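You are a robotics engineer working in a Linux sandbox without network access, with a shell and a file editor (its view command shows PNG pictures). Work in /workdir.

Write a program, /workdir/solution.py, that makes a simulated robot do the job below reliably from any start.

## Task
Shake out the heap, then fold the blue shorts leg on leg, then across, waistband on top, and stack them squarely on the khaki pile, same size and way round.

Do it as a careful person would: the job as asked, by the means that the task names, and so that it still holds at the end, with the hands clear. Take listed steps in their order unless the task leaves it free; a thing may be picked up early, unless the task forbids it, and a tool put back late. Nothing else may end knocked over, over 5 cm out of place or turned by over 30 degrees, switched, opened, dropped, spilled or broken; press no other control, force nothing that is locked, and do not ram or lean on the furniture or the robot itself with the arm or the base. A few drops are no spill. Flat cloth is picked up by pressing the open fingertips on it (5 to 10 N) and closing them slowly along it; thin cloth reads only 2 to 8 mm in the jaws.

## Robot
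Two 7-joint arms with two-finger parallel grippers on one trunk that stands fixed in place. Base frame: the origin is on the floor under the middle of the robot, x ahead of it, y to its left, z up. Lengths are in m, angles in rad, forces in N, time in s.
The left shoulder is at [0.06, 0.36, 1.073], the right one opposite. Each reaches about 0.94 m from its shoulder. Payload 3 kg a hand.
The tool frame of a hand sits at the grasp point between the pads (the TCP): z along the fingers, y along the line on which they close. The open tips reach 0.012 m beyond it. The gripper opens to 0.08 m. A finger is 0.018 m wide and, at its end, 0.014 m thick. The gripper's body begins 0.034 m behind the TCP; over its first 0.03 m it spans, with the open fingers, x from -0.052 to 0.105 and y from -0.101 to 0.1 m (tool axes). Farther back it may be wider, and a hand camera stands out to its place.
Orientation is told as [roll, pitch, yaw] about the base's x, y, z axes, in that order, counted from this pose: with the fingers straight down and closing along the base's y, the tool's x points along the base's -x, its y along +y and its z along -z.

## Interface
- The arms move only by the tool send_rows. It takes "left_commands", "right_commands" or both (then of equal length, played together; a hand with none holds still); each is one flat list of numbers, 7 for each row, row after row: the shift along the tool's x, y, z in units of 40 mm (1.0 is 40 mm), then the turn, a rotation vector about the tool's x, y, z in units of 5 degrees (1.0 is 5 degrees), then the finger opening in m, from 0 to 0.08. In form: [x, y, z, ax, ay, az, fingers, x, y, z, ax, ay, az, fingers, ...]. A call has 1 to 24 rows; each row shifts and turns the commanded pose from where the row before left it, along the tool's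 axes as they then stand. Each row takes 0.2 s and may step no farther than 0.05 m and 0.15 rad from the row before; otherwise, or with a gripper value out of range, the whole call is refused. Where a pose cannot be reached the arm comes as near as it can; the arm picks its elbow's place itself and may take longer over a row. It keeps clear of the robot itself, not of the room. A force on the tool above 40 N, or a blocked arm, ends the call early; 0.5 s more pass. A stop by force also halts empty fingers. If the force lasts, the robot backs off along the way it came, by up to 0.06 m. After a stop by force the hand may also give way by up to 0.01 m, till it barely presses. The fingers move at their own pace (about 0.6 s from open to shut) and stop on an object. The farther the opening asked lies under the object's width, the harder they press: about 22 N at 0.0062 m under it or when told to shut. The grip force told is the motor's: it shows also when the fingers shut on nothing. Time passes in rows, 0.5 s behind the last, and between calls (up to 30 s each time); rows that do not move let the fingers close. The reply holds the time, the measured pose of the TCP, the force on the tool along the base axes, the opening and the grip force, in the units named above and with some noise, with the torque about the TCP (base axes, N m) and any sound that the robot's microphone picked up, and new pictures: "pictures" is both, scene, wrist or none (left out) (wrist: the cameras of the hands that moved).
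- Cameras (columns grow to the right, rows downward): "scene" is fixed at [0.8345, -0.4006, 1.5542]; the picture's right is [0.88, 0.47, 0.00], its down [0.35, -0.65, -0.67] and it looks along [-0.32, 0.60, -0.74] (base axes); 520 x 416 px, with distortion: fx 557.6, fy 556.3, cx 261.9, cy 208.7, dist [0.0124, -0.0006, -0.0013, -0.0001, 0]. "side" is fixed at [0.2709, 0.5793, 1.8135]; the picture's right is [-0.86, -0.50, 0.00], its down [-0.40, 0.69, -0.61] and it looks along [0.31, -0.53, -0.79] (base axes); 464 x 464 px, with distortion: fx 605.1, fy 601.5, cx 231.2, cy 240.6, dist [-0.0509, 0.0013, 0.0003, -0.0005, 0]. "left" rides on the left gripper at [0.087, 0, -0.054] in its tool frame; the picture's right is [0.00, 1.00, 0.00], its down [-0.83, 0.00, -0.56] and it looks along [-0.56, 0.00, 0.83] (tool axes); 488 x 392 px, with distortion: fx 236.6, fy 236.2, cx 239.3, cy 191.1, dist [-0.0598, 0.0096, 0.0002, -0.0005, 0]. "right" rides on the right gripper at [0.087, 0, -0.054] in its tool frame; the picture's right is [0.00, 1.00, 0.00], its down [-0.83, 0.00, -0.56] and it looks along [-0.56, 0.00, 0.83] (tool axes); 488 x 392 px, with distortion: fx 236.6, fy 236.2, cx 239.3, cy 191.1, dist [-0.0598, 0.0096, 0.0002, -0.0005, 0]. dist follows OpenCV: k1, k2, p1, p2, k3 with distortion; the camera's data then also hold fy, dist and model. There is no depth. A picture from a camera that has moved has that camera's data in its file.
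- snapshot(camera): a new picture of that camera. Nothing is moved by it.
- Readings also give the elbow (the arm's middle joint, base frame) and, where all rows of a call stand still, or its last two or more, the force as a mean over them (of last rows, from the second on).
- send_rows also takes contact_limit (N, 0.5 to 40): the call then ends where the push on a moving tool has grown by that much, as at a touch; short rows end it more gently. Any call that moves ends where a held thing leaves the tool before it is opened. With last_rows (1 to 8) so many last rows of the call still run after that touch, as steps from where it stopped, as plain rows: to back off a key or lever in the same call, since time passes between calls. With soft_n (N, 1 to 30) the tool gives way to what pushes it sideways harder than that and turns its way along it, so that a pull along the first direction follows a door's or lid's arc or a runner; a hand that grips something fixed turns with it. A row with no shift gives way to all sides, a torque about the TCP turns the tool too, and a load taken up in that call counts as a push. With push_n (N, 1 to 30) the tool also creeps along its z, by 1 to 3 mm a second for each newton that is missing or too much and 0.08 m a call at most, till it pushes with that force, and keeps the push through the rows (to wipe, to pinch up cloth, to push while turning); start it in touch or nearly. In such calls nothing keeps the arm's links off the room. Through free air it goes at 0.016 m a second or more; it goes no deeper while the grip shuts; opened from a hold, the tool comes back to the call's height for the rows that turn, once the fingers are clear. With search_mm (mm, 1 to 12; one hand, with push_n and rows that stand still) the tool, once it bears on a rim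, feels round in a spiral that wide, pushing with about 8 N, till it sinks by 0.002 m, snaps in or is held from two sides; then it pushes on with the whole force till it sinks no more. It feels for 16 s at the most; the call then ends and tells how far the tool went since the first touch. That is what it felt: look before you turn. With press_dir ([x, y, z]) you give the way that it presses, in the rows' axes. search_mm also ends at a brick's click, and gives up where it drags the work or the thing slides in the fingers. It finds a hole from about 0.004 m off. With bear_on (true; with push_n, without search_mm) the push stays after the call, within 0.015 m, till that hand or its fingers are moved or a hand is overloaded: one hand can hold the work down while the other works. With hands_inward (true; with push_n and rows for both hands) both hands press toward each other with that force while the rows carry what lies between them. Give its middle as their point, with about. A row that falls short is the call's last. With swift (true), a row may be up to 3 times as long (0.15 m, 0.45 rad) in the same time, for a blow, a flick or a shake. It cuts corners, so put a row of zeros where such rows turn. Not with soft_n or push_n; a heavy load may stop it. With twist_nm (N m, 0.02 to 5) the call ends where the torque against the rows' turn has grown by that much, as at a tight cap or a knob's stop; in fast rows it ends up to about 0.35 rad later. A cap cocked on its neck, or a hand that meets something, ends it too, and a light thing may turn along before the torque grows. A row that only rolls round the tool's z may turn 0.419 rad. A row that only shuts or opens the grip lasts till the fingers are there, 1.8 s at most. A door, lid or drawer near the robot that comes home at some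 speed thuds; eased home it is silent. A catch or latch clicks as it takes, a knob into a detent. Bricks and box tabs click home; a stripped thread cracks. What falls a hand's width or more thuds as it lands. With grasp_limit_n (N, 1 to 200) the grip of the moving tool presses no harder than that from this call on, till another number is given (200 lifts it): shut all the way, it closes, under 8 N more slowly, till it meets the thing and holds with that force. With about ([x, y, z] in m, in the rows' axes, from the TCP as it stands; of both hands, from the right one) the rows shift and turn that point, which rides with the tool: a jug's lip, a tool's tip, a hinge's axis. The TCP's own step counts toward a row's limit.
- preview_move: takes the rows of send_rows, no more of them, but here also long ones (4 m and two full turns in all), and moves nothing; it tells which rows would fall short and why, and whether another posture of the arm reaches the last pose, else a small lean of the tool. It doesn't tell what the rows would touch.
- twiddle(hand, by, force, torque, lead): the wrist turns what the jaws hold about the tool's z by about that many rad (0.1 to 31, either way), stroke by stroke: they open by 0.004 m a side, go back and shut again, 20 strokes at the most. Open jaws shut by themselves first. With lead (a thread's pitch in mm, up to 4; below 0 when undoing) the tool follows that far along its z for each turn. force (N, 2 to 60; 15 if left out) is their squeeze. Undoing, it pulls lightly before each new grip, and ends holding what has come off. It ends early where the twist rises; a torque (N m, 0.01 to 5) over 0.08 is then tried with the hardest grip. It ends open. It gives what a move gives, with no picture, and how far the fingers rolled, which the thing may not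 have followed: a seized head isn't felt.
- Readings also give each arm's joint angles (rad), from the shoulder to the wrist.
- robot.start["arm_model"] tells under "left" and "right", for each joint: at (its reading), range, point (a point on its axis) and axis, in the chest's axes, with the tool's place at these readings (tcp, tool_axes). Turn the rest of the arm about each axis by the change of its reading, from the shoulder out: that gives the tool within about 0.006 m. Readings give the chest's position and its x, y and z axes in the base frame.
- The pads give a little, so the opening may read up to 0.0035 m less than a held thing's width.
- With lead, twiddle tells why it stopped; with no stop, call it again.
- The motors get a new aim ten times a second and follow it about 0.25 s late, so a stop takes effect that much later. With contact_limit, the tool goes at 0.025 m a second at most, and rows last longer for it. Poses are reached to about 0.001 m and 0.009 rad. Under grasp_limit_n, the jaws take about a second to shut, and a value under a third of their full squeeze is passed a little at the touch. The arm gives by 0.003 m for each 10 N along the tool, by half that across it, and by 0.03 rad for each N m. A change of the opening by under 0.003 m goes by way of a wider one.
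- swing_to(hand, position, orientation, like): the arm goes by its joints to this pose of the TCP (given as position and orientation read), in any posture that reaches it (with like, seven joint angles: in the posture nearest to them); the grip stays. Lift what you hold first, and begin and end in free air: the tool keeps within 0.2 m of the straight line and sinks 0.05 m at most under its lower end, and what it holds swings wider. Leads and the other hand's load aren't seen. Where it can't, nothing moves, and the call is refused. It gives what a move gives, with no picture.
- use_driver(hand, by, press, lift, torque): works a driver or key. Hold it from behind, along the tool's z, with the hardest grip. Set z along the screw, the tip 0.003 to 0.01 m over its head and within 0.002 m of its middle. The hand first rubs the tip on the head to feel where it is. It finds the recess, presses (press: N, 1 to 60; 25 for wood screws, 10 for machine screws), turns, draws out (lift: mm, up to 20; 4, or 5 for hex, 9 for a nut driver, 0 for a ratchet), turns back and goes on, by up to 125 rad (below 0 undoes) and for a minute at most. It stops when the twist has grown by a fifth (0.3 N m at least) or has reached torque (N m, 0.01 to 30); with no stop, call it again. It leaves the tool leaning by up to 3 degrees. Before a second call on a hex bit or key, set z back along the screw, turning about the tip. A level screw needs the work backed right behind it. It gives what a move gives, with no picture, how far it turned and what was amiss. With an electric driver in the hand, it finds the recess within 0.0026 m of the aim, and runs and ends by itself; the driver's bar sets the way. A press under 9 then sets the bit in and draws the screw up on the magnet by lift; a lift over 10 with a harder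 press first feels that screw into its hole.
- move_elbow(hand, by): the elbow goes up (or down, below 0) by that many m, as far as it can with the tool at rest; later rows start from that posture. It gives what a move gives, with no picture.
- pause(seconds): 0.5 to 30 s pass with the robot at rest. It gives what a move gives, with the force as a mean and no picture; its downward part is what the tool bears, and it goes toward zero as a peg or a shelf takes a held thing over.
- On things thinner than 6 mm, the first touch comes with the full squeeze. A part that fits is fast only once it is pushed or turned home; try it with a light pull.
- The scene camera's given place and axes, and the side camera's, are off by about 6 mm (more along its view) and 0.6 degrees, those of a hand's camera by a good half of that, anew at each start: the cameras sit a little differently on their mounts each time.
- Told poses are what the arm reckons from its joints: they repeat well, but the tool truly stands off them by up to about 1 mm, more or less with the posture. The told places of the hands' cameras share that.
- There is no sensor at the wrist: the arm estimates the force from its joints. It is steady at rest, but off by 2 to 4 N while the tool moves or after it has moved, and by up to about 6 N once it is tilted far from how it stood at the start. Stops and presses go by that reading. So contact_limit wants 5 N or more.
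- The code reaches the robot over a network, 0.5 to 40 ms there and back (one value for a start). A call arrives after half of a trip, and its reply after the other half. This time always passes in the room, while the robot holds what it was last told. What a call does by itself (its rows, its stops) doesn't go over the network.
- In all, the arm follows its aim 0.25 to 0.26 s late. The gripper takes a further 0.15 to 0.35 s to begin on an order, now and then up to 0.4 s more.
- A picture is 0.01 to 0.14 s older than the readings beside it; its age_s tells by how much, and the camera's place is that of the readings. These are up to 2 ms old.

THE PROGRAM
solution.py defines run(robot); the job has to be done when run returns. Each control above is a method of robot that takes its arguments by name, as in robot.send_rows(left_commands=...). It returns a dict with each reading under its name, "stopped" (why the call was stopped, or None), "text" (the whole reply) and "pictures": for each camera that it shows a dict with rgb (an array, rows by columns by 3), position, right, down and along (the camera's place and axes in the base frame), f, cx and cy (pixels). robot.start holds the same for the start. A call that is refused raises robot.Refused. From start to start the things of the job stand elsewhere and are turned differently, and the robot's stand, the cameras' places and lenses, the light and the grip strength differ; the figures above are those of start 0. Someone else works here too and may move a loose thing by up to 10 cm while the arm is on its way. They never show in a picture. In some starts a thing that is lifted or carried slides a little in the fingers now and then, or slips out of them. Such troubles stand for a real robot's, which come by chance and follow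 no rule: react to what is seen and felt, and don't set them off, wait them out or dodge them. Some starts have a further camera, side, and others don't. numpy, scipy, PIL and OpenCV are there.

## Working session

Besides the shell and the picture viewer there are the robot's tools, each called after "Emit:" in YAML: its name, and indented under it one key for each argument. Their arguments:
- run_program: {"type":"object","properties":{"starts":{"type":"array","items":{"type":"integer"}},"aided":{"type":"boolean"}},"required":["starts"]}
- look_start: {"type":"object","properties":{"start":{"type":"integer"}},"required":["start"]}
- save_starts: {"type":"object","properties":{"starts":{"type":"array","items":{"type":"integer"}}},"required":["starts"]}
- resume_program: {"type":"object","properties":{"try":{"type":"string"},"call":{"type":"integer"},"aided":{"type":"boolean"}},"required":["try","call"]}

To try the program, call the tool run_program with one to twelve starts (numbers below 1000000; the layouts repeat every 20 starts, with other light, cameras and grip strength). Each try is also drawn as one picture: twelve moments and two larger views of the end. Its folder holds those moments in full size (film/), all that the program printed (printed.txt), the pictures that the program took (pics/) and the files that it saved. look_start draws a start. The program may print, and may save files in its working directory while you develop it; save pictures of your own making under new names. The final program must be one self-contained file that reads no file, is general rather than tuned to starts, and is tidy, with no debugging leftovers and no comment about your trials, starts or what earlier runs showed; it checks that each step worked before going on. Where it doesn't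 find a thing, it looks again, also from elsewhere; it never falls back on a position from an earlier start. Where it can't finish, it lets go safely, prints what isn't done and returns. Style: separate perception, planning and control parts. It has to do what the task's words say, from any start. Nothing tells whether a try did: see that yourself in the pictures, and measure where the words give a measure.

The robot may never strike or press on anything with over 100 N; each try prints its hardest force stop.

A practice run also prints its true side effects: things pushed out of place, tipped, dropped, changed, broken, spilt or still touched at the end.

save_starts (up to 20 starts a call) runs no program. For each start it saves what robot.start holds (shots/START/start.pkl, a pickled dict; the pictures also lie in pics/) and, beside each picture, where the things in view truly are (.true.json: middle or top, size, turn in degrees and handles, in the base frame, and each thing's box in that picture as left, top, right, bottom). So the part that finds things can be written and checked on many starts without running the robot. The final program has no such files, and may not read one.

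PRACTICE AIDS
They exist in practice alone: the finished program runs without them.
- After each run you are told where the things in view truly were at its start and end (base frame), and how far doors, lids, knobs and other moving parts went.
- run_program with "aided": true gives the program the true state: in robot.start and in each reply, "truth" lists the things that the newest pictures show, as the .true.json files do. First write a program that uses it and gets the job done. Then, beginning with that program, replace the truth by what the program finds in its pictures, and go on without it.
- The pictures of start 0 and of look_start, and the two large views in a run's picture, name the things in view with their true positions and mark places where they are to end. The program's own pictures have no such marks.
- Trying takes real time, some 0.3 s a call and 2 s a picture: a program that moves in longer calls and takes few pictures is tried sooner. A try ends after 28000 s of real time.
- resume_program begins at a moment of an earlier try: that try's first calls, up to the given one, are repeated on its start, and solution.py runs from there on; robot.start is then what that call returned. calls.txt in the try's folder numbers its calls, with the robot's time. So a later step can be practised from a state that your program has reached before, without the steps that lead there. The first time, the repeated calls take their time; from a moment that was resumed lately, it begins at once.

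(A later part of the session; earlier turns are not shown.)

View /workdir/view/a.png

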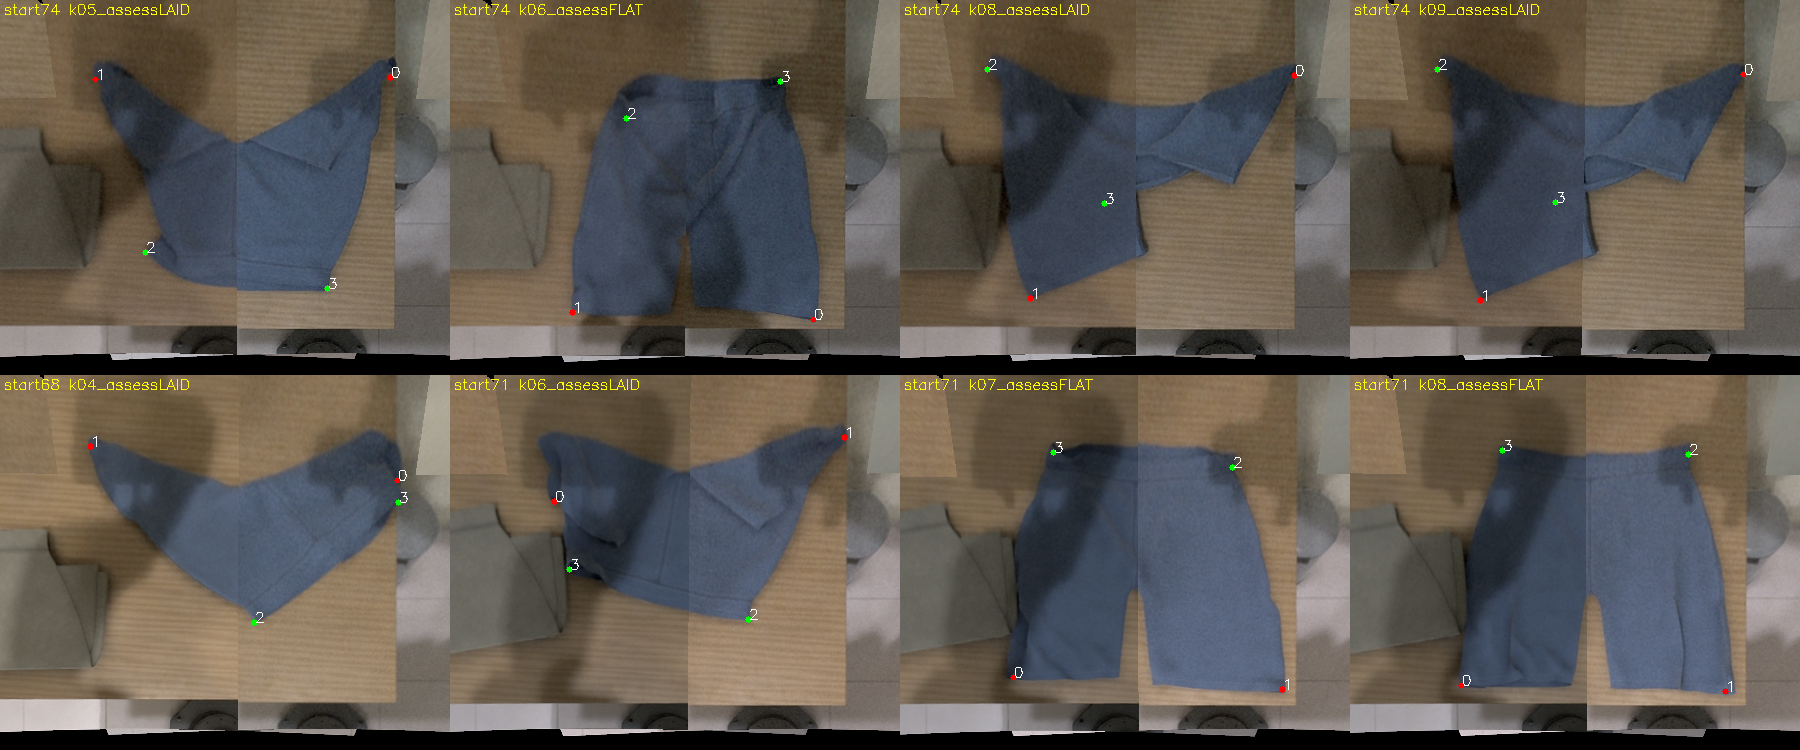

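```bash
cd /workdir; ls; wc -l src/*; cat src/a_head.py; cat src/d_ctl.py
```

```text
__pycache__
dev
log.txt
pics
runs
shots
solution.py
src
src_018
src_022
src_023
src_024
start0
tools
view
  125 src/a_head.py
  231 src/b_see.py
  308 src/c_plan.py
  208 src/d_ctl.py
  327 src/e_job.py
   56 src/z_harness.py
 1255 total
"""Shake out the blue shorts, fold them leg on leg and across, and stack them on the khaki pile.

The heap is passed from hand to hand by its lowest tip until it hangs by the two outer hem
corners. Laid down like that it shows its waistband, by which it is shaken and laid flat. The left
leg is turned onto the right one. Both hands then pinch the line of the cross fold, lift it and lay
the pack on the pile. The right arm cannot reach over the pile where it stands, so the left hand
slides it nearer for this and back to its place afterwards.
The hand cameras check every step; a step that went wrong is done again.
"""
import re
from contextlib import suppress
from dataclasses import dataclass
from enum import IntEnum
from typing import NamedTuple, Optional

import cv2
import numpy as np
from scipy.ndimage import map_coordinates
from scipy.optimize import least_squares
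from scipy.spatial.transform import Rotation

HANDS = ("left", "right")
SIDE = {"left": 1.0, "right": -1.0}
OTHER = {"left": "right", "right": "left"}
SHOULDER = {"left": np.array([0.06, 0.36]), "right": np.array([0.06, -0.36])}
SHOULDER_Z = 1.073
HAND_LENGTH, WRIST_OFFSET = 0.21, 0.088
X_AXIS, Y_AXIS = np.eye(2)
FINGERS_DOWN = np.diag([-1.0, 1.0, -1.0])
FINGERTIP = 0.012
FINGER_HALF_WIDTH = 0.009
OPEN = 0.08

TABLE_Z = 0.75
TABLE_NEAR = 0.285
TABLE_RIGHT = -0.15
PILE_TOP = TABLE_Z + 0.032
PILE_HALF_SIZE = np.array([0.139, 0.158])
LAYER = 0.001

# Outlines run counter-clockwise in the garment's own frame: x toward the waistband, y to the left.
# The flat and the halved shorts have their origin in the middle of the waistband.
SIDE_SEAM = [(0.0, 0.19), (-0.04, 0.193), (-0.10, 0.222), (-0.15, 0.245), (-0.20, 0.258),
             (-0.28, 0.275), (-0.35, 0.287), (-0.46, 0.30)]
INSEAM = [(-0.46, 0.045), (-0.29, 0.015)]
RIGHT_HALF = [(x, -y) for x, y in (SIDE_SEAM + INSEAM)[::-1]]
FLAT_SHAPE = SIDE_SEAM + INSEAM + RIGHT_HALF
HALF_SHAPE = [(0.0, 0.0), (-0.27, 0.0)] + RIGHT_HALF
FOLDED_SHAPE = [(0.128, 0.151), (-0.137, 0.152), (-0.142, -0.122), (0.041, -0.149),
                (0.050, -0.073), (0.124, -0.035)]


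class Setback(Exception):
    """A step did not work out; the job can go on from a new look."""


# ======================================================================================
# Geometry
# ======================================================================================

def unit(vector):
    vector = np.asarray(vector, float)
    return vector / max(np.linalg.norm(vector), 1e-9)


def direction(angle):
    return np.array([np.cos(angle), np.sin(angle)])


def angle_of(vector):
    return np.arctan2(vector[1], vector[0])


def wrap(angle, around=0.0, period=2 * np.pi):
    return (angle - around + period / 2) % period - period / 2 + around


def at(xy, z):
    return np.array([xy[0], xy[1], z])


def upright(yaw=0.0):
    """The tool's rotation with the fingers straight down."""
    return Rotation.from_euler("z", yaw).as_matrix() @ FINGERS_DOWN


def leaning(rotation, toward, degrees):
    """The rotation tipped so that the fingers point that far toward a level direction."""
    x, y = unit(toward)
    return Rotation.from_rotvec(np.array([y, -x, 0.0]) * np.radians(degrees)).as_matrix() @ rotation


def blend(first, second, share):
    turn = Rotation.from_matrix(first.T @ second).as_rotvec()
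    return first @ Rotation.from_rotvec(turn * share).as_matrix()


@dataclass
class Frame:
    """A place and a heading on the table."""
    origin: np.ndarray
    heading: float

    @property
    def ahead(self):
        return direction(self.heading)

    @property
    def left(self):
        return direction(self.heading + np.pi / 2)

    def to_base(self, points):
        return self.origin + np.asarray(points, float) @ np.array([self.ahead, self.left])

    def to_own(self, points):
        return (np.asarray(points, float) - self.origin) @ np.array([self.ahead, self.left]).T


def along_outline(corners, spacing=0.008):
    corners = np.array(corners + corners[:1], float)
    run = np.r_[0, np.cumsum(np.linalg.norm(np.diff(corners, axis=0), axis=1))]
    marks = np.arange(0, run[-1], spacing)
    return np.c_[np.interp(marks, run, corners[:, 0]), np.interp(marks, run, corners[:, 1])]


# ======================================================================================
# Control
# ======================================================================================

ROWS_PER_CALL = 24
PLAIN_STEP, PLAIN_TURN, SWIFT_TURN = 0.048, 0.145, 0.3
EMPTY_GAP = 0.0012
SWING_HEIGHT = TABLE_Z + 0.2
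HOME = {hand: Way(np.array([0.46, SIDE[hand] * 0.3, 1.12]), upright()) for hand in HANDS}
HOME_JOINTS = (0.0, -0.3, 0.0, 2.3, 0.0, 1.1, 0.0)


class Unreached(Setback):
    """An arm stopped short of its path."""


class Arms:
    """Turns waypoints into rows, and watches that the arms follow them and keep hold."""

    def __init__(self, robot):
        self.robot = robot
        self.reading = robot.start
        self.aim = {hand: self.measured(hand, OPEN) for hand in HANDS}
        self.holding = set()

    def measured(self, hand, opening):
        rotation = Rotation.from_euler("xyz", self.reading[hand + "_orientation"]).as_matrix() @ FINGERS_DOWN
        return Way(np.array(self.reading[hand + "_position"]), rotation, opening)

    def position(self, hand):
        return self.aim[hand].position

    def gap(self, hand):
        return self.reading[hand + "_finger_gap"]

    def span(self):
        return np.linalg.norm(self.position("left") - self.position("right"))

    def move(self, paths, step=PLAIN_STEP, **options):
        """Plays the paths together, or as far as a touch that was asked for."""
        turn = PLAIN_TURN
        if step > PLAIN_STEP:
            turn, options = SWIFT_TURN, dict(options, swift=True)
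        poses = self._interpolate(paths, step, turn)
        while any(poses.values()):
            stop = self._send({hand: ways[:ROWS_PER_CALL] for hand, ways in poses.items()}, options)
            if stop is None:
                poses = {hand: ways[ROWS_PER_CALL:] for hand, ways in poses.items()}
            elif "left the tool" in stop:
                row = int(re.search(r"row (\d+)", stop)[1])
                poses = self._interpolate({hand: ways[row - 1:] for hand, ways in poses.items()}, step, turn)
            elif "contact_limit" in options:
                return
            else:
                raise Unreached(stop)

    def travel(self, goals):
        """Takes empty hands through free air, one at a time if they get in each other's way."""
        for hand in goals:
            if self._twisted(hand):
                with suppress(Unreached):
                    self._swing(hand, HOME[hand])
        for group in [tuple(goals)] + [(hand,) for hand in goals]:
            with suppress(Unreached):
                self.move({hand: self._route(hand, goals[hand]) for hand in group}, 0.1)
            if all(self._is_at(hand, goal) for hand, goal in goals.items()):
                return
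        for hand, goal in goals.items():
            if not self._is_at(hand, goal):
                self._swing(hand, goal)

    def pinch(self, pinches, push=6):
        """Presses the open fingertips on the cloth and closes them slowly along it."""
        self.move({hand: [Way(above(hand, pinch.position, lift), pinch.rotation, pinch.opening)
                          for lift in (0.07, 0.02, 0.005, 0.0)] for hand, pinch in pinches.items()}, 0.08)
        for hand, pinch in pinches.items():
            if pinch.doubt > 0.012:
                self.move({hand: [Way(pinch.position - [0, 0, pinch.doubt])]}, contact_limit=5)
        self.move({hand: [Way(), Way(), Way()] for hand in pinches}, push_n=push)
        closing = {}
        for hand, pinch in pinches.items():
            start = self._resting_place(hand)
            closing[hand] = [Way(start + share * pinch.shift, None, (1 - share) * pinch.opening)
                             for share in np.linspace(0, 1, 7)] + [Way(), Way()]
        self.move(closing)
        self.holding |= set(pinches)
        self._check_holds()

    def lift(self, hands):
        self.move({hand: [Way(above(hand, self.position(hand), 0.12))] for hand in hands}, 0.08)

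    def push(self, hand, descent, stroke, retreat):
        """Sets the fingers down beside a thing, feeling whether they land on it, and pushes it along."""
        self.move({hand: descent[:-1]}, 0.08)
        try:
            self.move({hand: descent[-1:]}, contact_limit=10)
            if self.position(hand)[2] > descent[-1].position[2] + 0.005:
                raise Setback("the fingers did not get down beside the pile")
            self.move({hand: stroke}, 0.02)
        finally:
            self.move({hand: [Way(self.position(hand) + at(retreat, lift)) for lift in (0.004, 0.12)]})

    def let_go(self, retreats, opening=0.05):
        """Opens the hands, draws them out of the cloth by the given level shifts and lifts them."""
        self.holding -= set(retreats)
        paths = {}
        for hand, retreat in retreats.items():
            out = self.position(hand) + at(retreat, 0.008)
            paths[hand] = [Way(opening=opening), Way(out), Way(out + [0, 0, 0.035]), Way(above(hand, out, 0.1), None, OPEN)]
        if paths:
            with suppress(Unreached):
                self.move(paths)

    def pictures(self, hands):
        return [self.robot.snapshot(camera=hand)["pictures"][hand] for hand in hands]

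    def _resting_place(self, hand):
        """Where a pressing hand is to close; tips that stand beside the cloth would jam on the bare wood."""
        position, rotation, _ = self.measured(hand, None)
        lowest = position[2] + FINGERTIP * rotation[2, 2] - FINGER_HALF_WIDTH * abs(rotation[2, 0])
        return position + [0, 0, 0.0003] if lowest < TABLE_Z + 0.0015 else self.position(hand)

    def _is_at(self, hand, goal):
        real = self.measured(hand, None)
        return (np.linalg.norm(real.position - goal.position) < 0.012
                and Rotation.from_matrix(real.rotation.T @ goal.rotation).magnitude() < 0.08)

    def _twisted(self, hand):
        """Whether the arm has drifted into a posture that leaves its joints little room."""
        angles = self.reading[hand + "_joint angles"]
        return max(abs(angles[0]), abs(angles[2]), abs(angles[4])) > 1.4

    def _route(self, hand, goal):
        """Rises before it crosses the table, and makes a wide turn by way of the middle of the wrist's range."""
        here, rotation, _ = self.aim[hand]
        risen = above(hand, here, max(0.0, TABLE_Z + 0.12 - here[2]))
        wide = Rotation.from_matrix(rotation.T @ goal.rotation).magnitude() > 2.5
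        between = upright(camera_out(hand)) if wide else blend(rotation, goal.rotation, 0.5)
        return [Way(risen), Way((risen + goal.position) / 2, between), goal]

    def _swing(self, hand, goal):
        """Goes by the joints, from well above the table, into the posture that the arm began with."""
        here = self.position(hand)
        if here[2] < SWING_HEIGHT:
            with suppress(Unreached):
                self.move({hand: [Way(at(here[:2] + 0.3 * (goal.position - here)[:2], SWING_HEIGHT + 0.01))]}, 0.08)
        angles = Rotation.from_matrix(goal.rotation @ FINGERS_DOWN).as_euler("xyz")
        try:
            self.reading = self.robot.swing_to(hand=hand, position=goal.position.tolist(), orientation=angles.tolist(),
                                               like=list(HOME_JOINTS))
        except self.robot.Refused as refusal:
            raise Unreached(f"the {hand} arm finds no way: {refusal}") from refusal
        self.aim[hand] = self.measured(hand, self.aim[hand].opening)

    def _interpolate(self, paths, step, turn):
        poses = {hand: [self.aim[hand]] for hand in paths}
        for index in range(max(map(len, paths.values()))):
            legs = {}
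            for hand, path in paths.items():
                start, way = poses[hand][-1], path[index] if index < len(path) else Way()
                legs[hand] = start, Way(*(old if new is None else new for old, new in zip(start, way)))
            count = int(np.ceil(max(max(np.linalg.norm(end.position - start.position) / step,
                                        Rotation.from_matrix(start.rotation.T @ end.rotation).magnitude() / turn, 1)
                                    for start, end in legs.values())))
            for hand, (start, end) in legs.items():
                poses[hand] += [Way(start.position + share * (end.position - start.position),
                                    blend(start.rotation, end.rotation, share), end.opening)
                                for share in np.arange(1, count + 1) / count]
        return {hand: ways[1:] for hand, ways in poses.items()}

    def _send(self, poses, options):
        commands = {}
        for hand, ways in poses.items():
            rows = []
            for before, after in zip([self.aim[hand]] + ways, ways):
                shift = before.rotation.T @ (after.position - before.position) / 0.04
                turn = Rotation.from_matrix(before.rotation.T @ after.rotation).as_rotvec(degrees=True) / 5
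                rows += [*shift, *turn, after.opening]
            commands[hand + "_commands"] = [float(value) for value in rows]
        try:
            self.reading = self.robot.send_rows(**commands, **options)
        except self.robot.Refused as refusal:
            raise Unreached(f"a move was refused: {refusal}") from refusal
        stop = self.reading["stopped"]
        behind = [hand for hand, ways in poses.items() if not self._follow(hand, ways[-1], stop, options.get("push_n"))]
        self._check_holds()
        if behind and not stop:
            raise Unreached(f"the {behind[0]} arm fell short of its path")
        return str(stop) if stop else None

    def _follow(self, hand, way, stop, push):
        """Notes where the hand is now commanded to be, and tells whether it got where it was sent."""
        real = self.measured(hand, way.opening)
        if push:
            self.aim[hand] = real._replace(position=real.position + 0.0003 * push * real.rotation[:, 2])
            return True
        arrived = self._is_at(hand, way)
        self.aim[hand] = way if arrived and not stop else real
        return arrived

    def _check_holds(self):
        """Layers that settle in the jaws can pass for a loss, so only the opening counts."""
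        lost = {hand for hand in self.holding if self.gap(hand) < EMPTY_GAP}
        if lost:
            self.holding -= lost
            raise Setback(f"the {' and the '.join(sorted(lost))} hand holds no cloth")
```

```bash
cd /workdir; cat src/e_job.py
```

```text
# ======================================================================================
# The job
# ======================================================================================

TIME_LIMIT = 1500.0
MOST_STEPS = 120
BUNCHED_TAIL, SHORTEST_TAIL, CORNER_TAIL = 0.23, 0.30, 0.42
EDGE_INSIDE, EDGE_OUTSIDE, SIZE_TOLERANCE = 0.025, 0.015, 0.025
SURVEY = {"left": Way(np.array([0.44, 0.33, 1.17]), leaning(upright(), -X_AXIS, 8), OPEN),
          "right": Way(np.array([0.44, -0.02, 1.17]), leaning(upright(), -X_AXIS, 8), OPEN)}
PARKED = {"left": Way(np.array([0.42, 0.60, 1.10]), upright(), OPEN),
          "right": Way(np.array([0.42, -0.34, 1.10]), upright(), OPEN)}
LOOKOUTS = [("left", (0.58, 0.58)), ("left", (0.60, 0.80)), ("right", (0.58, -0.12)), ("left", (0.68, 0.25))]


class Stage(IntEnum):
    """The state that the last step has set out to bring the shorts into."""
    HEAP, LAID, FLAT, HALF, PACK, STACKED = range(6)


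class Lost(Exception):
    """A thing is not to be seen from anywhere."""


class Job:
    """Each step checks what the one before it left, does its part and returns the step to go on with."""

    def __init__(self, robot):
        self.arms = Arms(robot)
        self.pile = None
        self.stage = Stage.HEAP
        self.misses = 0
        self.pile_home = None
        self.lays = []

    def run(self):
        step = self.assess
        for _ in range(MOST_STEPS):
            try:
                step = step()
            except Setback as setback:
                print(f"Setback: {setback}.")
                step = self.recover()
            except Lost as lost:
                print(f"Giving up: {lost}.")
                break
            if step is None:
                return True
            if self.arms.reading["clock"] > TIME_LIMIT and self.stage < Stage.PACK:
                break
        return False

    def assess(self):
        """Takes the shorts on from the state that they are seen to be in."""
        shorts = self.survey()
        if self.stage >= Stage.HALF and (half := find_half(shorts)):
            return self.fold_across(shorts, half) if lay_stretch(self.pile) < FULL_STRETCH else self.fetch_pile()
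        if self.pile_home:
            return self.return_pile() if is_clear_of(shorts, self.pile) else self.move_aside(shorts)
        if self.misses >= 2 or len(self.lays) >= 7:
            return self.pick_up(shorts)
        if self.stage >= Stage.FLAT and shorts.area > SPREAD_AREA:
            return self.assess_spread(shorts)
        if self.stage >= Stage.LAID and shorts.area > 0.11 and (ends := find_waistband(shorts, np.pi)):
            return self.spread_by_waistband(shorts, ends)
        if self.stage == Stage.LAID and self.lays == ["tips"] and (corners := find_diagonal(shorts)):
            return self.spread_by_hems(shorts, corners)
        return self.pick_up(shorts)

    def assess_spread(self, shorts):
        """Folds spread shorts or lays them anew; a slight pleat that outlasts several shakes is let pass."""
        tries = self.lays.count("waistband")
        flat = find_flat(shorts, leeway=1.0 if tries < 2 else 1.5)
        if flat and is_in_reach(flat):
            return self.fold_legs(shorts, flat)
        if is_tucked(shorts) and tries < 4:
            return self.spread_by_hems(shorts, [shorts.tip(direction(side * np.radians(135))) for side in (1, -1)])
        if tries < 4 and (ends := find_waistband(shorts, 0.0)):
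            return self.spread_by_waistband(shorts, ends)
        return self.pick_up(shorts)

    # Looking

    def note_pile(self, picture):
        self.pile = find_pile(View([picture], PILE_TOP), self.pile) or self.pile

    def look_at(self, hand, place):
        pose = Way(np.array([place[0] - 0.04, place[1], 1.12]), leaning(upright(), -X_AXIS, 12), OPEN)
        self.arms.travel({OTHER[hand]: PARKED[OTHER[hand]], hand: pose})
        return self.arms.pictures([hand])[0]

    def survey(self):
        """The shorts, seen by both hands; what is not found at once is looked for from other places."""
        self.arms.travel(SURVEY)
        pictures = self.arms.pictures(HANDS)
        self.note_pile(pictures[0])
        shorts = View(pictures).shorts
        for hand, place in LOOKOUTS:
            if shorts.area and self.pile:
                break
            pictures.append(self.look_at(hand, place))
            self.note_pile(pictures[-1])
            shorts = View(pictures).shorts
        if not shorts.area or not self.pile:
            raise Lost(f"the {'khaki pile is' if shorts.area else 'blue shorts are'} not to be seen")
        return shorts

    def look_at_tail(self, holder):
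        """The trailing shorts, and how far out their tip lies from under the hand that holds them."""
        shorts = View(self.arms.pictures([OTHER[holder]])).shorts
        tip = shorts.tip(-SIDE[holder] * Y_AXIS) if shorts.area else self.arms.position(holder)
        return shorts, abs(tip[1] - self.arms.position(holder)[1])

    # Shaking out

    def take_hold(self, shorts):
        hand, pinch = plan_first_pinch(shorts, self.pile, self.misses % 3)
        self.stage, self.lays = Stage.HEAP, []
        self.arms.travel({OTHER[hand]: PARKED[OTHER[hand]], hand: Way(above(hand, pinch.position, 0.14), pinch.rotation)})
        self.arms.pinch({hand: pinch})

    def pick_up(self, shorts):
        self.take_hold(shorts)
        return self.shake_out()

    def shake_out(self):
        """Hands the shorts over by their lowest tip until they hang by two far corners, and lays them down."""
        holder, = self.arms.holding
        self.stage, self.lays = Stage.HEAP, []
        for handover in range(4):
            picker = OTHER[holder]
            shorts, tail = self.hang(holder, shake=handover == 0)
            by_corners = tail > CORNER_TAIL
            if tail < SHORTEST_TAIL:
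                shorts, tail = self.hang(holder, shake=True, lower=0.11)
            if tail < BUNCHED_TAIL:
                print("The shorts hang in a bunch.")
                self.misses += 1
                self.put_down()
                return self.assess
            self.arms.pinch({picker: plan_tail_pinch(picker, shorts, self.pile)})
            if by_corners or handover == 3:
                break
            self.hand_over(holder, picker)
            holder = picker
        return self.lay_by_tips("tips")

    def hang(self, holder, shake, lower=0.0):
        """Lets the shorts hang from one hand, trails them on the table and looks at them with the other."""
        picker = OTHER[holder]
        top, *trail = plan_trail(holder, lower)
        clear = above(holder, self.arms.position(holder), 0.07)
        rise = at([np.clip(clear[0], 0.42, 0.58), clear[1]], max(clear[2], 1.0))
        self.arms.move({holder: [Way(clear), Way(rise), top], picker: [Way(), PARKED[picker]]}, 0.09)
        if shake:
            self.arms.move({holder: [Way(top.position - [0, 0, drop]) for drop in (0.13, 0, 0.13, 0)]}, 0.14)
        lookout = Way(np.array([0.42, WORK_Y + SIDE[picker] * 0.23, 1.05]))
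        self.arms.move({holder: 3 * [Way()] + trail, picker: 5 * [Way()] + [lookout]}, 0.07)
        return self.look_at_tail(holder)

    def hand_over(self, holder, picker):
        """The hands come nearer to each other while one rises, so that the cloth is never pulled taut."""
        self.arms.move({picker: [Way(self.arms.position(picker) + [0, 0, 0.2])],
                        holder: [Way(at(self.arms.position(holder)[:2] - SIDE[holder] * 0.03 * Y_AXIS, 1.0))]}, 0.08)
        self.arms.holding.discard(holder)
        self.arms.move({holder: [Way(opening=OPEN), Way(), Way(self.arms.position(holder) + [0, 0, 0.08])]})

    def spread_by_hems(self, shorts, corners):
        pinches = {hand: plan_tip_pinch(hand, shorts, corner, self.pile, 3 * LAYER) for hand, corner in zip(HANDS, corners)}
        if None in pinches.values():
            return self.pick_up(shorts)
        self.arms.pinch(pinches)
        self.arms.lift(HANDS)
        return self.lay_by_tips("hems")

    def lay_by_tips(self, kind):
        span = min(self.arms.span(), HEM_SPAN)
        self.arms.move(in_step(spread_pose(SHAKE_CENTRE, span - 0.02)), 0.08)
        self.stage = Stage.LAID
        return self.shake_and_lay(kind, BY_TIPS, span)

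    def spread_by_waistband(self, shorts, ends):
        pinches = {hand: plan_waist_pinch(hand, shorts, end, other_end, self.pile)
                   for hand, end, other_end in zip(HANDS, ends, ends[::-1])}
        if None in pinches.values():
            return self.pick_up(shorts)
        self.stage = Stage.FLAT
        self.arms.pinch(pinches)
        span = min(self.arms.span(), WAIST_SPAN - 0.04)
        self.arms.lift(HANDS)
        self.arms.move(in_step(spread_pose(SHAKE_CENTRE, span)), 0.08)
        self.arms.move(in_step(spread_pose(SHAKE_CENTRE, WAIST_SPAN)), contact_limit=5)
        return self.shake_and_lay("waistband", BY_WAIST, max(span, self.arms.span() - 0.008))

    def shake_and_lay(self, kind, lay, span):
        self.arms.move(plan_shake(lay, span), 0.14)
        self.arms.move(plan_spread_lay(lay, span))
        self.arms.let_go({hand: 0.012 * X_AXIS for hand in HANDS})
        self.lays.append(kind)
        self.misses = 0
        return self.assess

    # Folding

    def fold_legs(self, shorts, flat):
        self.stage = Stage.HALF
        pinches, goals = plan_leg_fold(shorts, flat, self.pile)
        self.arms.travel({"left": Way(at(pinches["left"].position, 0.98) - [0.04, 0, 0], upright()),
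                          "right": Way(np.array([0.37, 0.20, 0.98]), upright(2.2))})
        self.arms.pinch(pinches)
        self.arms.move({hand: plan_arc(self.arms.aim[hand], goals[hand]) for hand in HANDS}, 0.08)
        self.arms.let_go({"left": -0.025 * flat.left, "right": -0.02 * (flat.left + flat.ahead)}, 0.035)
        return self.assess

    def fold_across(self, shorts, half):
        line = plan_cross_line(half)
        pinches = plan_cross_pinches(shorts, line, self.pile)
        self.arms.travel({hand: Way(at(pinch.position, 1.0) + [-0.03, SIDE[hand] * 0.04, 0], pinch.rotation)
                          for hand, pinch in pinches.items()})
        self.arms.pinch(pinches, push=9)
        self.arms.move(plan_cross_lift(Frame(self.arms.position("right")[:2], line.heading), self.arms.span()))
        return self.lay_pack()

    # Stacking

    def fetch_pile(self):
        self.pile_home = self.pile_home or self.pile
        self.slide_pile(plan_stacking_place(self.pile), LEFT_SIDE)
        return self.assess

    def slide_pile(self, goal, side):
        descent, stroke, retreat = plan_pile_push(self.pile, goal, side)
        self.arms.travel({"right": PARKED["right"], "left": descent[0]})
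        self.arms.push("left", descent, stroke, retreat)
        self.pile = goal

    def lay_pack(self):
        self.stage = Stage.PACK
        carry, lay = plan_cross_lay(self.arms.span(), self.pile)
        self.arms.move(carry)
        self.arms.move(lay, 0.04)
        self.arms.let_go({hand: -0.012 * self.pile.ahead for hand in HANDS})
        return self.check_stack

    def look_at_pile(self):
        """What lies on the pile."""
        picture = self.look_at("left", self.pile.origin)
        self.note_pile(picture)
        return View([picture], draped_height(self.pile)).shorts

    def check_stack(self):
        shorts = self.look_at_pile()
        if find_pack(shorts) is None:
            return self.start_over("The pack is out of shape.")
        errors = edge_errors(shorts, self.pile)
        print("Far, left, near and right edge beyond the pile's, in mm:", np.round(errors * 1000))
        size_error = np.abs(errors[:2] + errors[2:]).max()
        if errors.min() < -EDGE_INSIDE or errors.max() > EDGE_OUTSIDE or size_error > SIZE_TOLERANCE:
            return self.start_over("The pack does not match the pile.")
        self.stage = Stage.STACKED
        return self.return_pile

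    def return_pile(self):
        """Slides the pile back to where it stood; under a pack that lies squarely, its place is that of the pack."""
        for _ in range(4):
            if not self.pile_home or self.pile.to_own(self.pile_home.origin)[1] < 0.015:
                break
            try:
                self.slide_pile(self.pile_home, RIGHT_SIDE)
            except Setback as setback:
                print(f"Setback: {setback}.")
            shorts = self.look_at_pile()
            if self.stage == Stage.STACKED:
                self.pile = find_pack(shorts) or self.pile
        self.pile_home = None
        return None if self.stage == Stage.STACKED else self.assess

    def move_aside(self, shorts):
        """Takes spoilt shorts away from the pile."""
        self.take_hold(shorts)
        self.put_down()
        return self.assess

    # Setbacks

    def start_over(self, reason):
        print(reason)
        self.stage = Stage.HALF
        return self.assess

    def recover(self):
        """Frees the hands, but for one that has the shorts in the air, and tells the step to go on with."""
        arms = self.arms
        self.misses += 1
        aloft = [hand for hand in HANDS if hand in arms.holding and arms.position(hand)[2] > TABLE_Z + 0.1]
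        with suppress(Setback):
            arms.let_go({hand: np.zeros(2) for hand in HANDS if hand not in aloft[:1] and arms.aim[hand].opening < OPEN})
        if arms.holding and self.misses % 3 and not self.pile_home:
            return self.shake_out
        self.put_down()
        return {Stage.PACK: self.check_stack, Stage.STACKED: self.return_pile}.get(self.stage, self.assess)

    def put_down(self):
        """Lays whatever is still held on the right side of the table."""
        for hand in tuple(self.arms.holding):
            here = self.arms.position(hand)
            places = [(np.clip(here[0], 0.45, 0.6), here[1], 1.25), (0.62, 0.02, 1.3), (0.62, 0.02, 1.1), (0.5, 0.02, 0.86)]
            self.stage = Stage.HEAP
            with suppress(Setback):
                self.arms.travel({OTHER[hand]: PARKED[OTHER[hand]]})
                self.arms.move({hand: [Way(np.array(place), outward(hand, place, 25)) for place in places]})
            self.arms.let_go({hand: np.zeros(2)})

    def finish(self):
        self.put_down()
        with suppress(Setback):
            self.return_pile()
        with suppress(Setback):
            self.arms.travel(PARKED)


def run(robot):
    job = Job(robot)
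    done = job.run()
    job.finish()
    print("Done: the shorts lie folded on the khaki pile." if done else
          "Not done: the shorts do not lie neatly folded on the khaki pile.")
```

```bash
cd /workdir; cat src/c_plan.py
```

```text
# ======================================================================================
# Planning
# ======================================================================================

WORK_Y = 0.135
LEAST_REACH = 0.335
LEAST_STRETCH, FULL_STRETCH = 0.205, 0.712
HEM_SPAN = 0.55
WAIST_SPAN = 0.345
# Leans in degrees, in the order of choice; below zero the camera's side dips toward the table.
LEANS = (0, 6, -6, 12, -12, 18, -18, 26, 34)
# The way of a hand that trails the shorts over the table, as (x, y, z, lean).
TRAILS = {"left": [(0.46, -0.02, 1.52, 55), (0.48, -0.08, 1.43, 47), (0.49, 0.05, 1.25, 20), (0.50, 0.45, 1.11, 0)],
          "right": [(0.42, 0.24, 1.52, 55), (0.43, 0.30, 1.43, 47), (0.46, 0.18, 1.25, 20), (0.50, -0.17, 1.11, 0)]}
SHAKE_CENTRE = np.array([0.42, WORK_Y, 1.27])
FLAPS = 2 * [(0.07, 0.0, 0.05), (-0.03, 0.0, -0.04)] + 2 * [(0.0, 0.06, 0.02), (0.0, -0.06, -0.02)]
BILLOWS = [(0.16, 0.0, 0.04), (-0.02, 0.0, 0.0), (0.16, 0.0, 0.04)]
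CROSS_FOLD = 0.261
CROSS_SLANT = np.radians(-2.8)
LAY_TRAVEL = 0.25
FOLD_HOLD = np.array([-0.114, 0.110])
FOLD_SLANT = np.radians(-1.8)
FOLD_SPAN = 0.2
PILE_TURN_RADIUS = 0.33
PILE_CLEARANCE = 0.018


class Way(NamedTuple):
    """A waypoint of one hand; what is left out stays as it is."""
    position: Optional[np.ndarray] = None
    rotation: Optional[np.ndarray] = None
    opening: Optional[float] = None


class Pinch(NamedTuple):
    """Open fingertips set on the cloth, how far the hand shifts while they close, and how much lower the
    cloth may lie than planned."""
    position: np.ndarray
    rotation: np.ndarray
    opening: float
    shift: np.ndarray
    doubt: float


class Lay(NamedTuple):
    """How shorts in both hands are shaken, as shifts of the pair, and laid down, as (x, height, lean)."""
    strokes: list
    profile: list
    y: float


class PileSide(NamedTuple):
    """A straight side of the pile in its own frame, and how far a hand that pushes there leans back."""
    middle: tuple
    slant: float
    lean: float


# Shorts held by two tips hang down unevenly and have to stop swinging before they touch the table.
BY_TIPS = Lay(FLAPS, 8 * [(0.29, 0.50, 0)] + [(0.30, 0.41, 0), (0.71, 0.09, 10), (0.79, 0.025, 15)], WORK_Y + 0.012)
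BY_WAIST = Lay(FLAPS + BILLOWS, [(0.30, 0.47, 0), (0.30, 0.39, 0), (0.68, 0.08, 10), (0.76, 0.025, 15)], WORK_Y + 0.005)
LEFT_SIDE = PileSide((0.0, 0.158), np.radians(-1.5), 0.0)
RIGHT_SIDE = PileSide((-0.025, -0.147), np.radians(-6), 24.0)


def reach_of(hand, point):
    return np.linalg.norm(point[:2] - SHOULDER[hand])


def stretch(hand, position, rotation):
    """How far the wrist joint is from the shoulder in a pose of the tool."""
    flange = position - HAND_LENGTH * rotation[:, 2] - at(SHOULDER[hand], SHOULDER_Z)
    along = flange @ rotation[:, 2]
    return np.hypot(along, np.linalg.norm(flange - along * rotation[:, 2]) - WRIST_OFFSET)


def above(hand, position, height):
    """A place over a position, moved out a little where the elbow would have to fold too far."""
    lack = max(0.0, LEAST_REACH - reach_of(hand, position)) * min(1.0, height / 0.07)
    return position + at(lack * unit(position[:2] - SHOULDER[hand]), height)


def camera_out(hand):
    """The yaw at which the fingers close along x and the camera is on the hand's own side."""
    return -SIDE[hand] * np.pi / 2


def outward(hand, point, degrees):
    return leaning(upright(camera_out(hand)), np.asarray(point[:2]) - SHOULDER[hand], degrees)


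def in_step(*poses):
    """The paths of both hands from a series of poses of the pair."""
    return {hand: [pose[hand] for pose in poses] for hand in HANDS}


def level_rotation(hand, point, yaw):
    """The least lean that brings a point in reach, about the closing line, so that both tips touch together."""
    def lack(rotation):
        value = stretch(hand, at(point, TABLE_Z + FINGERTIP), rotation)
        return max(0.0, value - FULL_STRETCH, LEAST_STRETCH - value)

    return min((leaning(upright(yaw), upright(yaw)[:2, 0], degrees) for degrees in LEANS), key=lack)


def fingertips(point, rotation, opening):
    return point[:2] + np.outer([-1, 1], rotation[:2, 1]) * (opening / 2 + 0.007)


def plan_pinch(point, rotation, opening, pile, thickness, shift=(0.0, 0.0)):
    over_pile = beside_pile(pile, fingertips(point, rotation, opening)).min() < PILE_CLEARANCE
    height = thickness + (PILE_TOP if over_pile else TABLE_Z)
    position = at(point - FINGERTIP * rotation[:2, 2], height + FINGERTIP + 0.0025)
    return Pinch(position, rotation, opening, at(shift, 0.0), height - TABLE_Z)


def is_sound(hand, pinch, pile):
    """Whether the arm gets there and both fingertips bear on the table, or both on the pile."""
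    tips = fingertips(pinch.position + FINGERTIP * pinch.rotation[:, 2], pinch.rotation, pinch.opening)
    on_table = (tips > [TABLE_NEAR + 0.012, TABLE_RIGHT + 0.005]).all()
    level = beside_pile(pile, tips).min() > PILE_CLEARANCE or (np.abs(pile.to_own(tips)) < PILE_HALF_SIZE - 0.02).all()
    return on_table and level and LEAST_STRETCH <= stretch(hand, pinch.position, pinch.rotation) <= FULL_STRETCH + 0.001


def first_sound(hand, options, pile, thickness):
    """The first sound pinch among options given as (point, yaw, opening), or None."""
    pinches = (plan_pinch(point, level_rotation(hand, point, yaw), opening, pile, thickness) for point, yaw, opening in options)
    return next((pinch for pinch in pinches if is_sound(hand, pinch, pile)), None)


def plan_edge_pinch(hand, edge, inward, bite, yaw_near, pile, thickness, overhang=0.008):
    """The inner finger keeps its place on the cloth while the outer one brings the edge to it."""
    inward = unit(inward)
    point = edge + inward * (bite - overhang) / 2
    rotation = level_rotation(hand, point, wrap(angle_of(inward) - np.pi / 2, yaw_near, np.pi))
    opening = bite + overhang
    return plan_pinch(point, rotation, opening, pile, thickness, inward * (opening / 2 - 0.003))


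def plan_tip_pinch(hand, shorts, tip, pile, thickness, bite=0.025, turns=(-1.57, 1.57)):
    """The fingers close across a tip of the cloth; at an edge of the table or the pile, askew or farther in.

    The turns bound the yaw, counted from that of camera_out toward the robot's front.
    """
    inward, side = shorts.inward(tip), SIDE[hand]
    across = side * wrap(angle_of(inward) - camera_out(hand), 0.0, np.pi)
    options = [(tip + (bite + deeper) * inward, camera_out(hand) + side * np.clip(across + askew, *turns), opening)
               for deeper in (0.0, 0.01, 0.02, 0.035, 0.05) for opening in (0.06, 0.045) for askew in (0.0, 0.5, -0.5, 1.0, -1.0)]
    return first_sound(hand, options, pile, thickness)


def plan_first_pinch(shorts, pile, misses):
    """The hand and the pinch for the most outlying tip that can be reached."""
    tips = sorted((shorts.tip(direction(angle)) for angle in np.radians(np.arange(0, 360, 15))),
                  key=lambda tip: -np.linalg.norm(tip - shorts.middle))
    for tip in tips[4 * misses:] + list(shorts.points[::200]):
        for hand in ("right", "left") if tip[1] < WORK_Y + 0.1 else ("left",):
            if pinch := plan_tip_pinch(hand, shorts, tip, pile, 0.02, 0.035 + 0.015 * misses):
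                return hand, pinch
    raise Setback("no part of the shorts is in reach")


def plan_trail(hand, lower):
    """Lifts the shorts clear, then draws them to the hand's own side so that their lowest tip trails out."""
    drops = (0.0, lower / 2, lower, lower)
    return [Way(np.array([x, y, z - drop]), outward(hand, (x, y), lean)) for (x, y, z, lean), drop in zip(TRAILS[hand], drops)]


def plan_tail_pinch(hand, shorts, pile):
    """The pinch for the trailing tip of shorts that the other hand holds up."""
    pinch = plan_tip_pinch(hand, shorts, shorts.tip(SIDE[hand] * Y_AXIS), pile, 4 * LAYER, turns=(-0.6, 0.9))
    if pinch is None:
        raise Setback("the tip of the shorts does not lie free on the table")
    return pinch


def plan_waist_pinch(hand, shorts, end, other_end, pile):
    """The outer finger stands just beyond the waistband, so that none of it is left to flop over."""
    along = unit(other_end - end)
    inward = np.array([-along[1], along[0]])
    inward *= np.sign(inward @ (shorts.middle - end))
    yaw = wrap(angle_of(along), camera_out(hand))
    options = [(shorts.edge(end + offset * along + 0.02 * inward, -inward) + depth * inward, yaw, 0.05)
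               for offset in (0.02, 0.035, 0.05) for depth in (0.019, 0.03, 0.042)]
    return first_sound(hand, options, pile, 2 * LAYER)


def spread_pose(centre, span, lean=0.0):
    return {hand: Way(centre + np.array([0, SIDE[hand] * span / 2, 0]), leaning(upright(camera_out(hand)), X_AXIS, lean))
            for hand in HANDS}


def plan_shake(lay, span):
    """Flaps the hanging shorts to and fro and from side to side, which opens edges that have curled in."""
    return in_step(*(spread_pose(SHAKE_CENTRE + stroke, span) for stroke in lay.strokes + [(0.0, 0.0, 0.0)]))


def plan_spread_lay(lay, span):
    """Sets the lower edge down at the table's near side and lays the rest away from the robot."""
    return in_step(*(spread_pose((x, lay.y, TABLE_Z + height), span, lean) for x, height, lean in lay.profile))


def is_in_reach(flat):
    return abs(flat.heading) < np.radians(10) and np.abs(flat.origin - [0.80, WORK_Y]).max() < 0.04


def plan_leg_fold(shorts, flat, pile):
    """Pinches at the left hip and the left hem corner, and where each hand sets its part down."""
    ahead, left = flat.ahead, flat.left
    hip_line = flat.to_base([min(-0.09, 0.71 - flat.origin[0]), 0.0])
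    hips = [shorts.edge(hip_line, side * left) for side in (1, -1)]
    hems = [shorts.tip(side * left - ahead, flat.to_base([-0.46, side * 0.30])) for side in (1, -1)]
    pinches = {"left": plan_edge_pinch("left", hips[0], -left, 0.03, 0.0, pile, 2 * LAYER),
               "right": plan_edge_pinch("right", hems[0], ahead - left, 0.04, np.radians(225), pile, 2 * LAYER, 0.0)}
    goals = {"left": Way(at(hips[1] + 0.038 * left, TABLE_Z + 0.03), leaning(upright(flat.heading), left + 0.6 * ahead, 14)),
             "right": Way(at(hems[1] + 0.016 * ahead + 0.036 * left, TABLE_Z + 0.035),
                          leaning(upright(flat.heading + np.radians(135)), ahead + left, 25))}
    return pinches, goals


def plan_arc(start, goal, steps=16):
    height = 0.42 * np.linalg.norm(goal.position - start.position)
    shares = (1 - np.cos(np.linspace(0, np.pi, steps + 1)[1:])) / 2
    return [Way(start.position + share * (goal.position - start.position)
                + [0, 0, height * max(np.sin(np.pi * share), 0.0) ** 0.8],
                blend(start.rotation, goal.rotation, share)) for share in shares]


def fold_pose(line, span, heights, forward, splay):
    """Both hands on the cross fold, the right one at the line's origin; splayed so that the forearms stay apart."""
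    pose = {}
    for hand, y, z, tilt, spread in zip(HANDS, (span, 0.0), heights, forward, splay):
        rotation = leaning(upright(line.heading + camera_out(hand)), -SIDE[hand] * line.left, spread)
        pose[hand] = Way(at(line.to_base([0.0, y]), z), leaning(rotation, line.ahead, tilt))
    return pose


def plan_cross_line(half):
    """The line of the cross fold, slanted so that the hem corner comes to lie as far out as the pile is wide."""
    return Frame(half.to_base([-CROSS_FOLD, -0.09]), half.heading + CROSS_SLANT)


def plan_cross_pinches(shorts, line, pile):
    """Wide pinches through all layers, near both ends of the line of the cross fold."""
    rotations = fold_pose(line, 0.0, (0, 0), (0, 0), (6, 11))
    return {hand: plan_pinch(shorts.edge(line.origin, SIDE[hand] * line.left) - SIDE[hand] * 0.037 * line.left,
                             rotations[hand].rotation, 0.076, pile, 4 * LAYER, SIDE[hand] * 0.003 * line.ahead)
            for hand in HANDS}


def plan_cross_lift(line, span):
    higher = Frame(line.to_base([0.025, 0.0]), line.heading)
    return in_step(fold_pose(line, span, (0.87, 0.87), (0, 0), (8, 11)),
                   fold_pose(higher, span, (1.09, 1.09), (10, 10), (12, 12)))


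def plan_cross_lay(span, pile):
    """Carries the hanging pack over the far side of the pile and lays it toward the robot."""
    def pose(out, height, forward):
        left_hand = Frame(pile.to_base(FOLD_HOLD + [out, 0.0]), pile.heading + FOLD_SLANT)
        return fold_pose(Frame(left_hand.to_base([0.0, -span]), left_hand.heading), span, (PILE_TOP + height,) * 2, forward, (8, 15))

    carry = in_step(pose(LAY_TRAVEL - 0.05, 0.32, (38, 52)), pose(LAY_TRAVEL, 0.30, (45, 55)))
    lay = in_step(pose(LAY_TRAVEL, 0.255, (45, 55)), pose(0.19, 0.18, (45, 50)), pose(0.115, 0.12, (35, 43)),
                  pose(0.04, 0.06, (20, 34)), pose(0.0, 0.036, (15, 30)))
    return carry, lay


def lay_stretch(pile):
    """How far the right arm has to stretch to lay the pack on a pile."""
    return max(stretch("right", *way[:2]) for paths in plan_cross_lay(FOLD_SPAN, pile) for way in paths["right"])


def plan_stacking_place(pile):
    """The nearest place to slide the pile to that the right arm can lay the pack on; a turn shortens the way."""
    turn = np.clip(np.radians(-14) - pile.heading, np.radians(-28), 0.0)
    way = direction(pile.heading + turn / 2 - np.pi / 2)
    for distance in np.arange(0.02, 0.4, 0.005):
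        place = Frame(pile.origin + distance * way, pile.heading + max(turn, -distance / PILE_TURN_RADIUS))
        if lay_stretch(place) < FULL_STRETCH - 0.014:
            break
    return place


def plan_pile_push(pile, goal, side):
    """The way down beside the pile, the push along an arc and the shift back from it, for both open fingertips.

    A hand that leans back keeps its body clear of what lies on the pile.
    """
    def inward(frame):
        return direction(frame.heading + side.slant - np.copysign(np.pi / 2, side.middle[1]))

    def pose(frame, gap=0.0, lift=0.0):
        rotation = leaning(upright(frame.heading + side.slant - np.pi / 2), inward(frame), side.lean)
        tip = at(frame.to_base(side.middle) - (FINGER_HALF_WIDTH + gap) * inward(frame),
                 TABLE_Z + 0.005 + FINGER_HALF_WIDTH * np.sin(np.radians(side.lean)) + lift)
        return Way(tip - FINGERTIP * rotation[:, 2], rotation, OPEN)

    chord, turn = goal.origin - pile.origin, wrap(goal.heading - pile.heading)
    bulge = turn / 2 * np.array([chord[1], -chord[0]])
    arc = [Frame(pile.origin + share * chord + share * (1 - share) * bulge, pile.heading + share * turn)
           for share in np.linspace(0, 1, 9)]
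    return [pose(pile, 0.03, lift) for lift in (0.14, 0.04, 0.0)], [pose(frame) for frame in arc], -0.03 * inward(goal)


def is_clear_of(shorts, pile):
    """Whether the shorts leave room for a hand at the right side of the pile."""
    return beside_pile(pile, shorts.points).min() > 0.08
```

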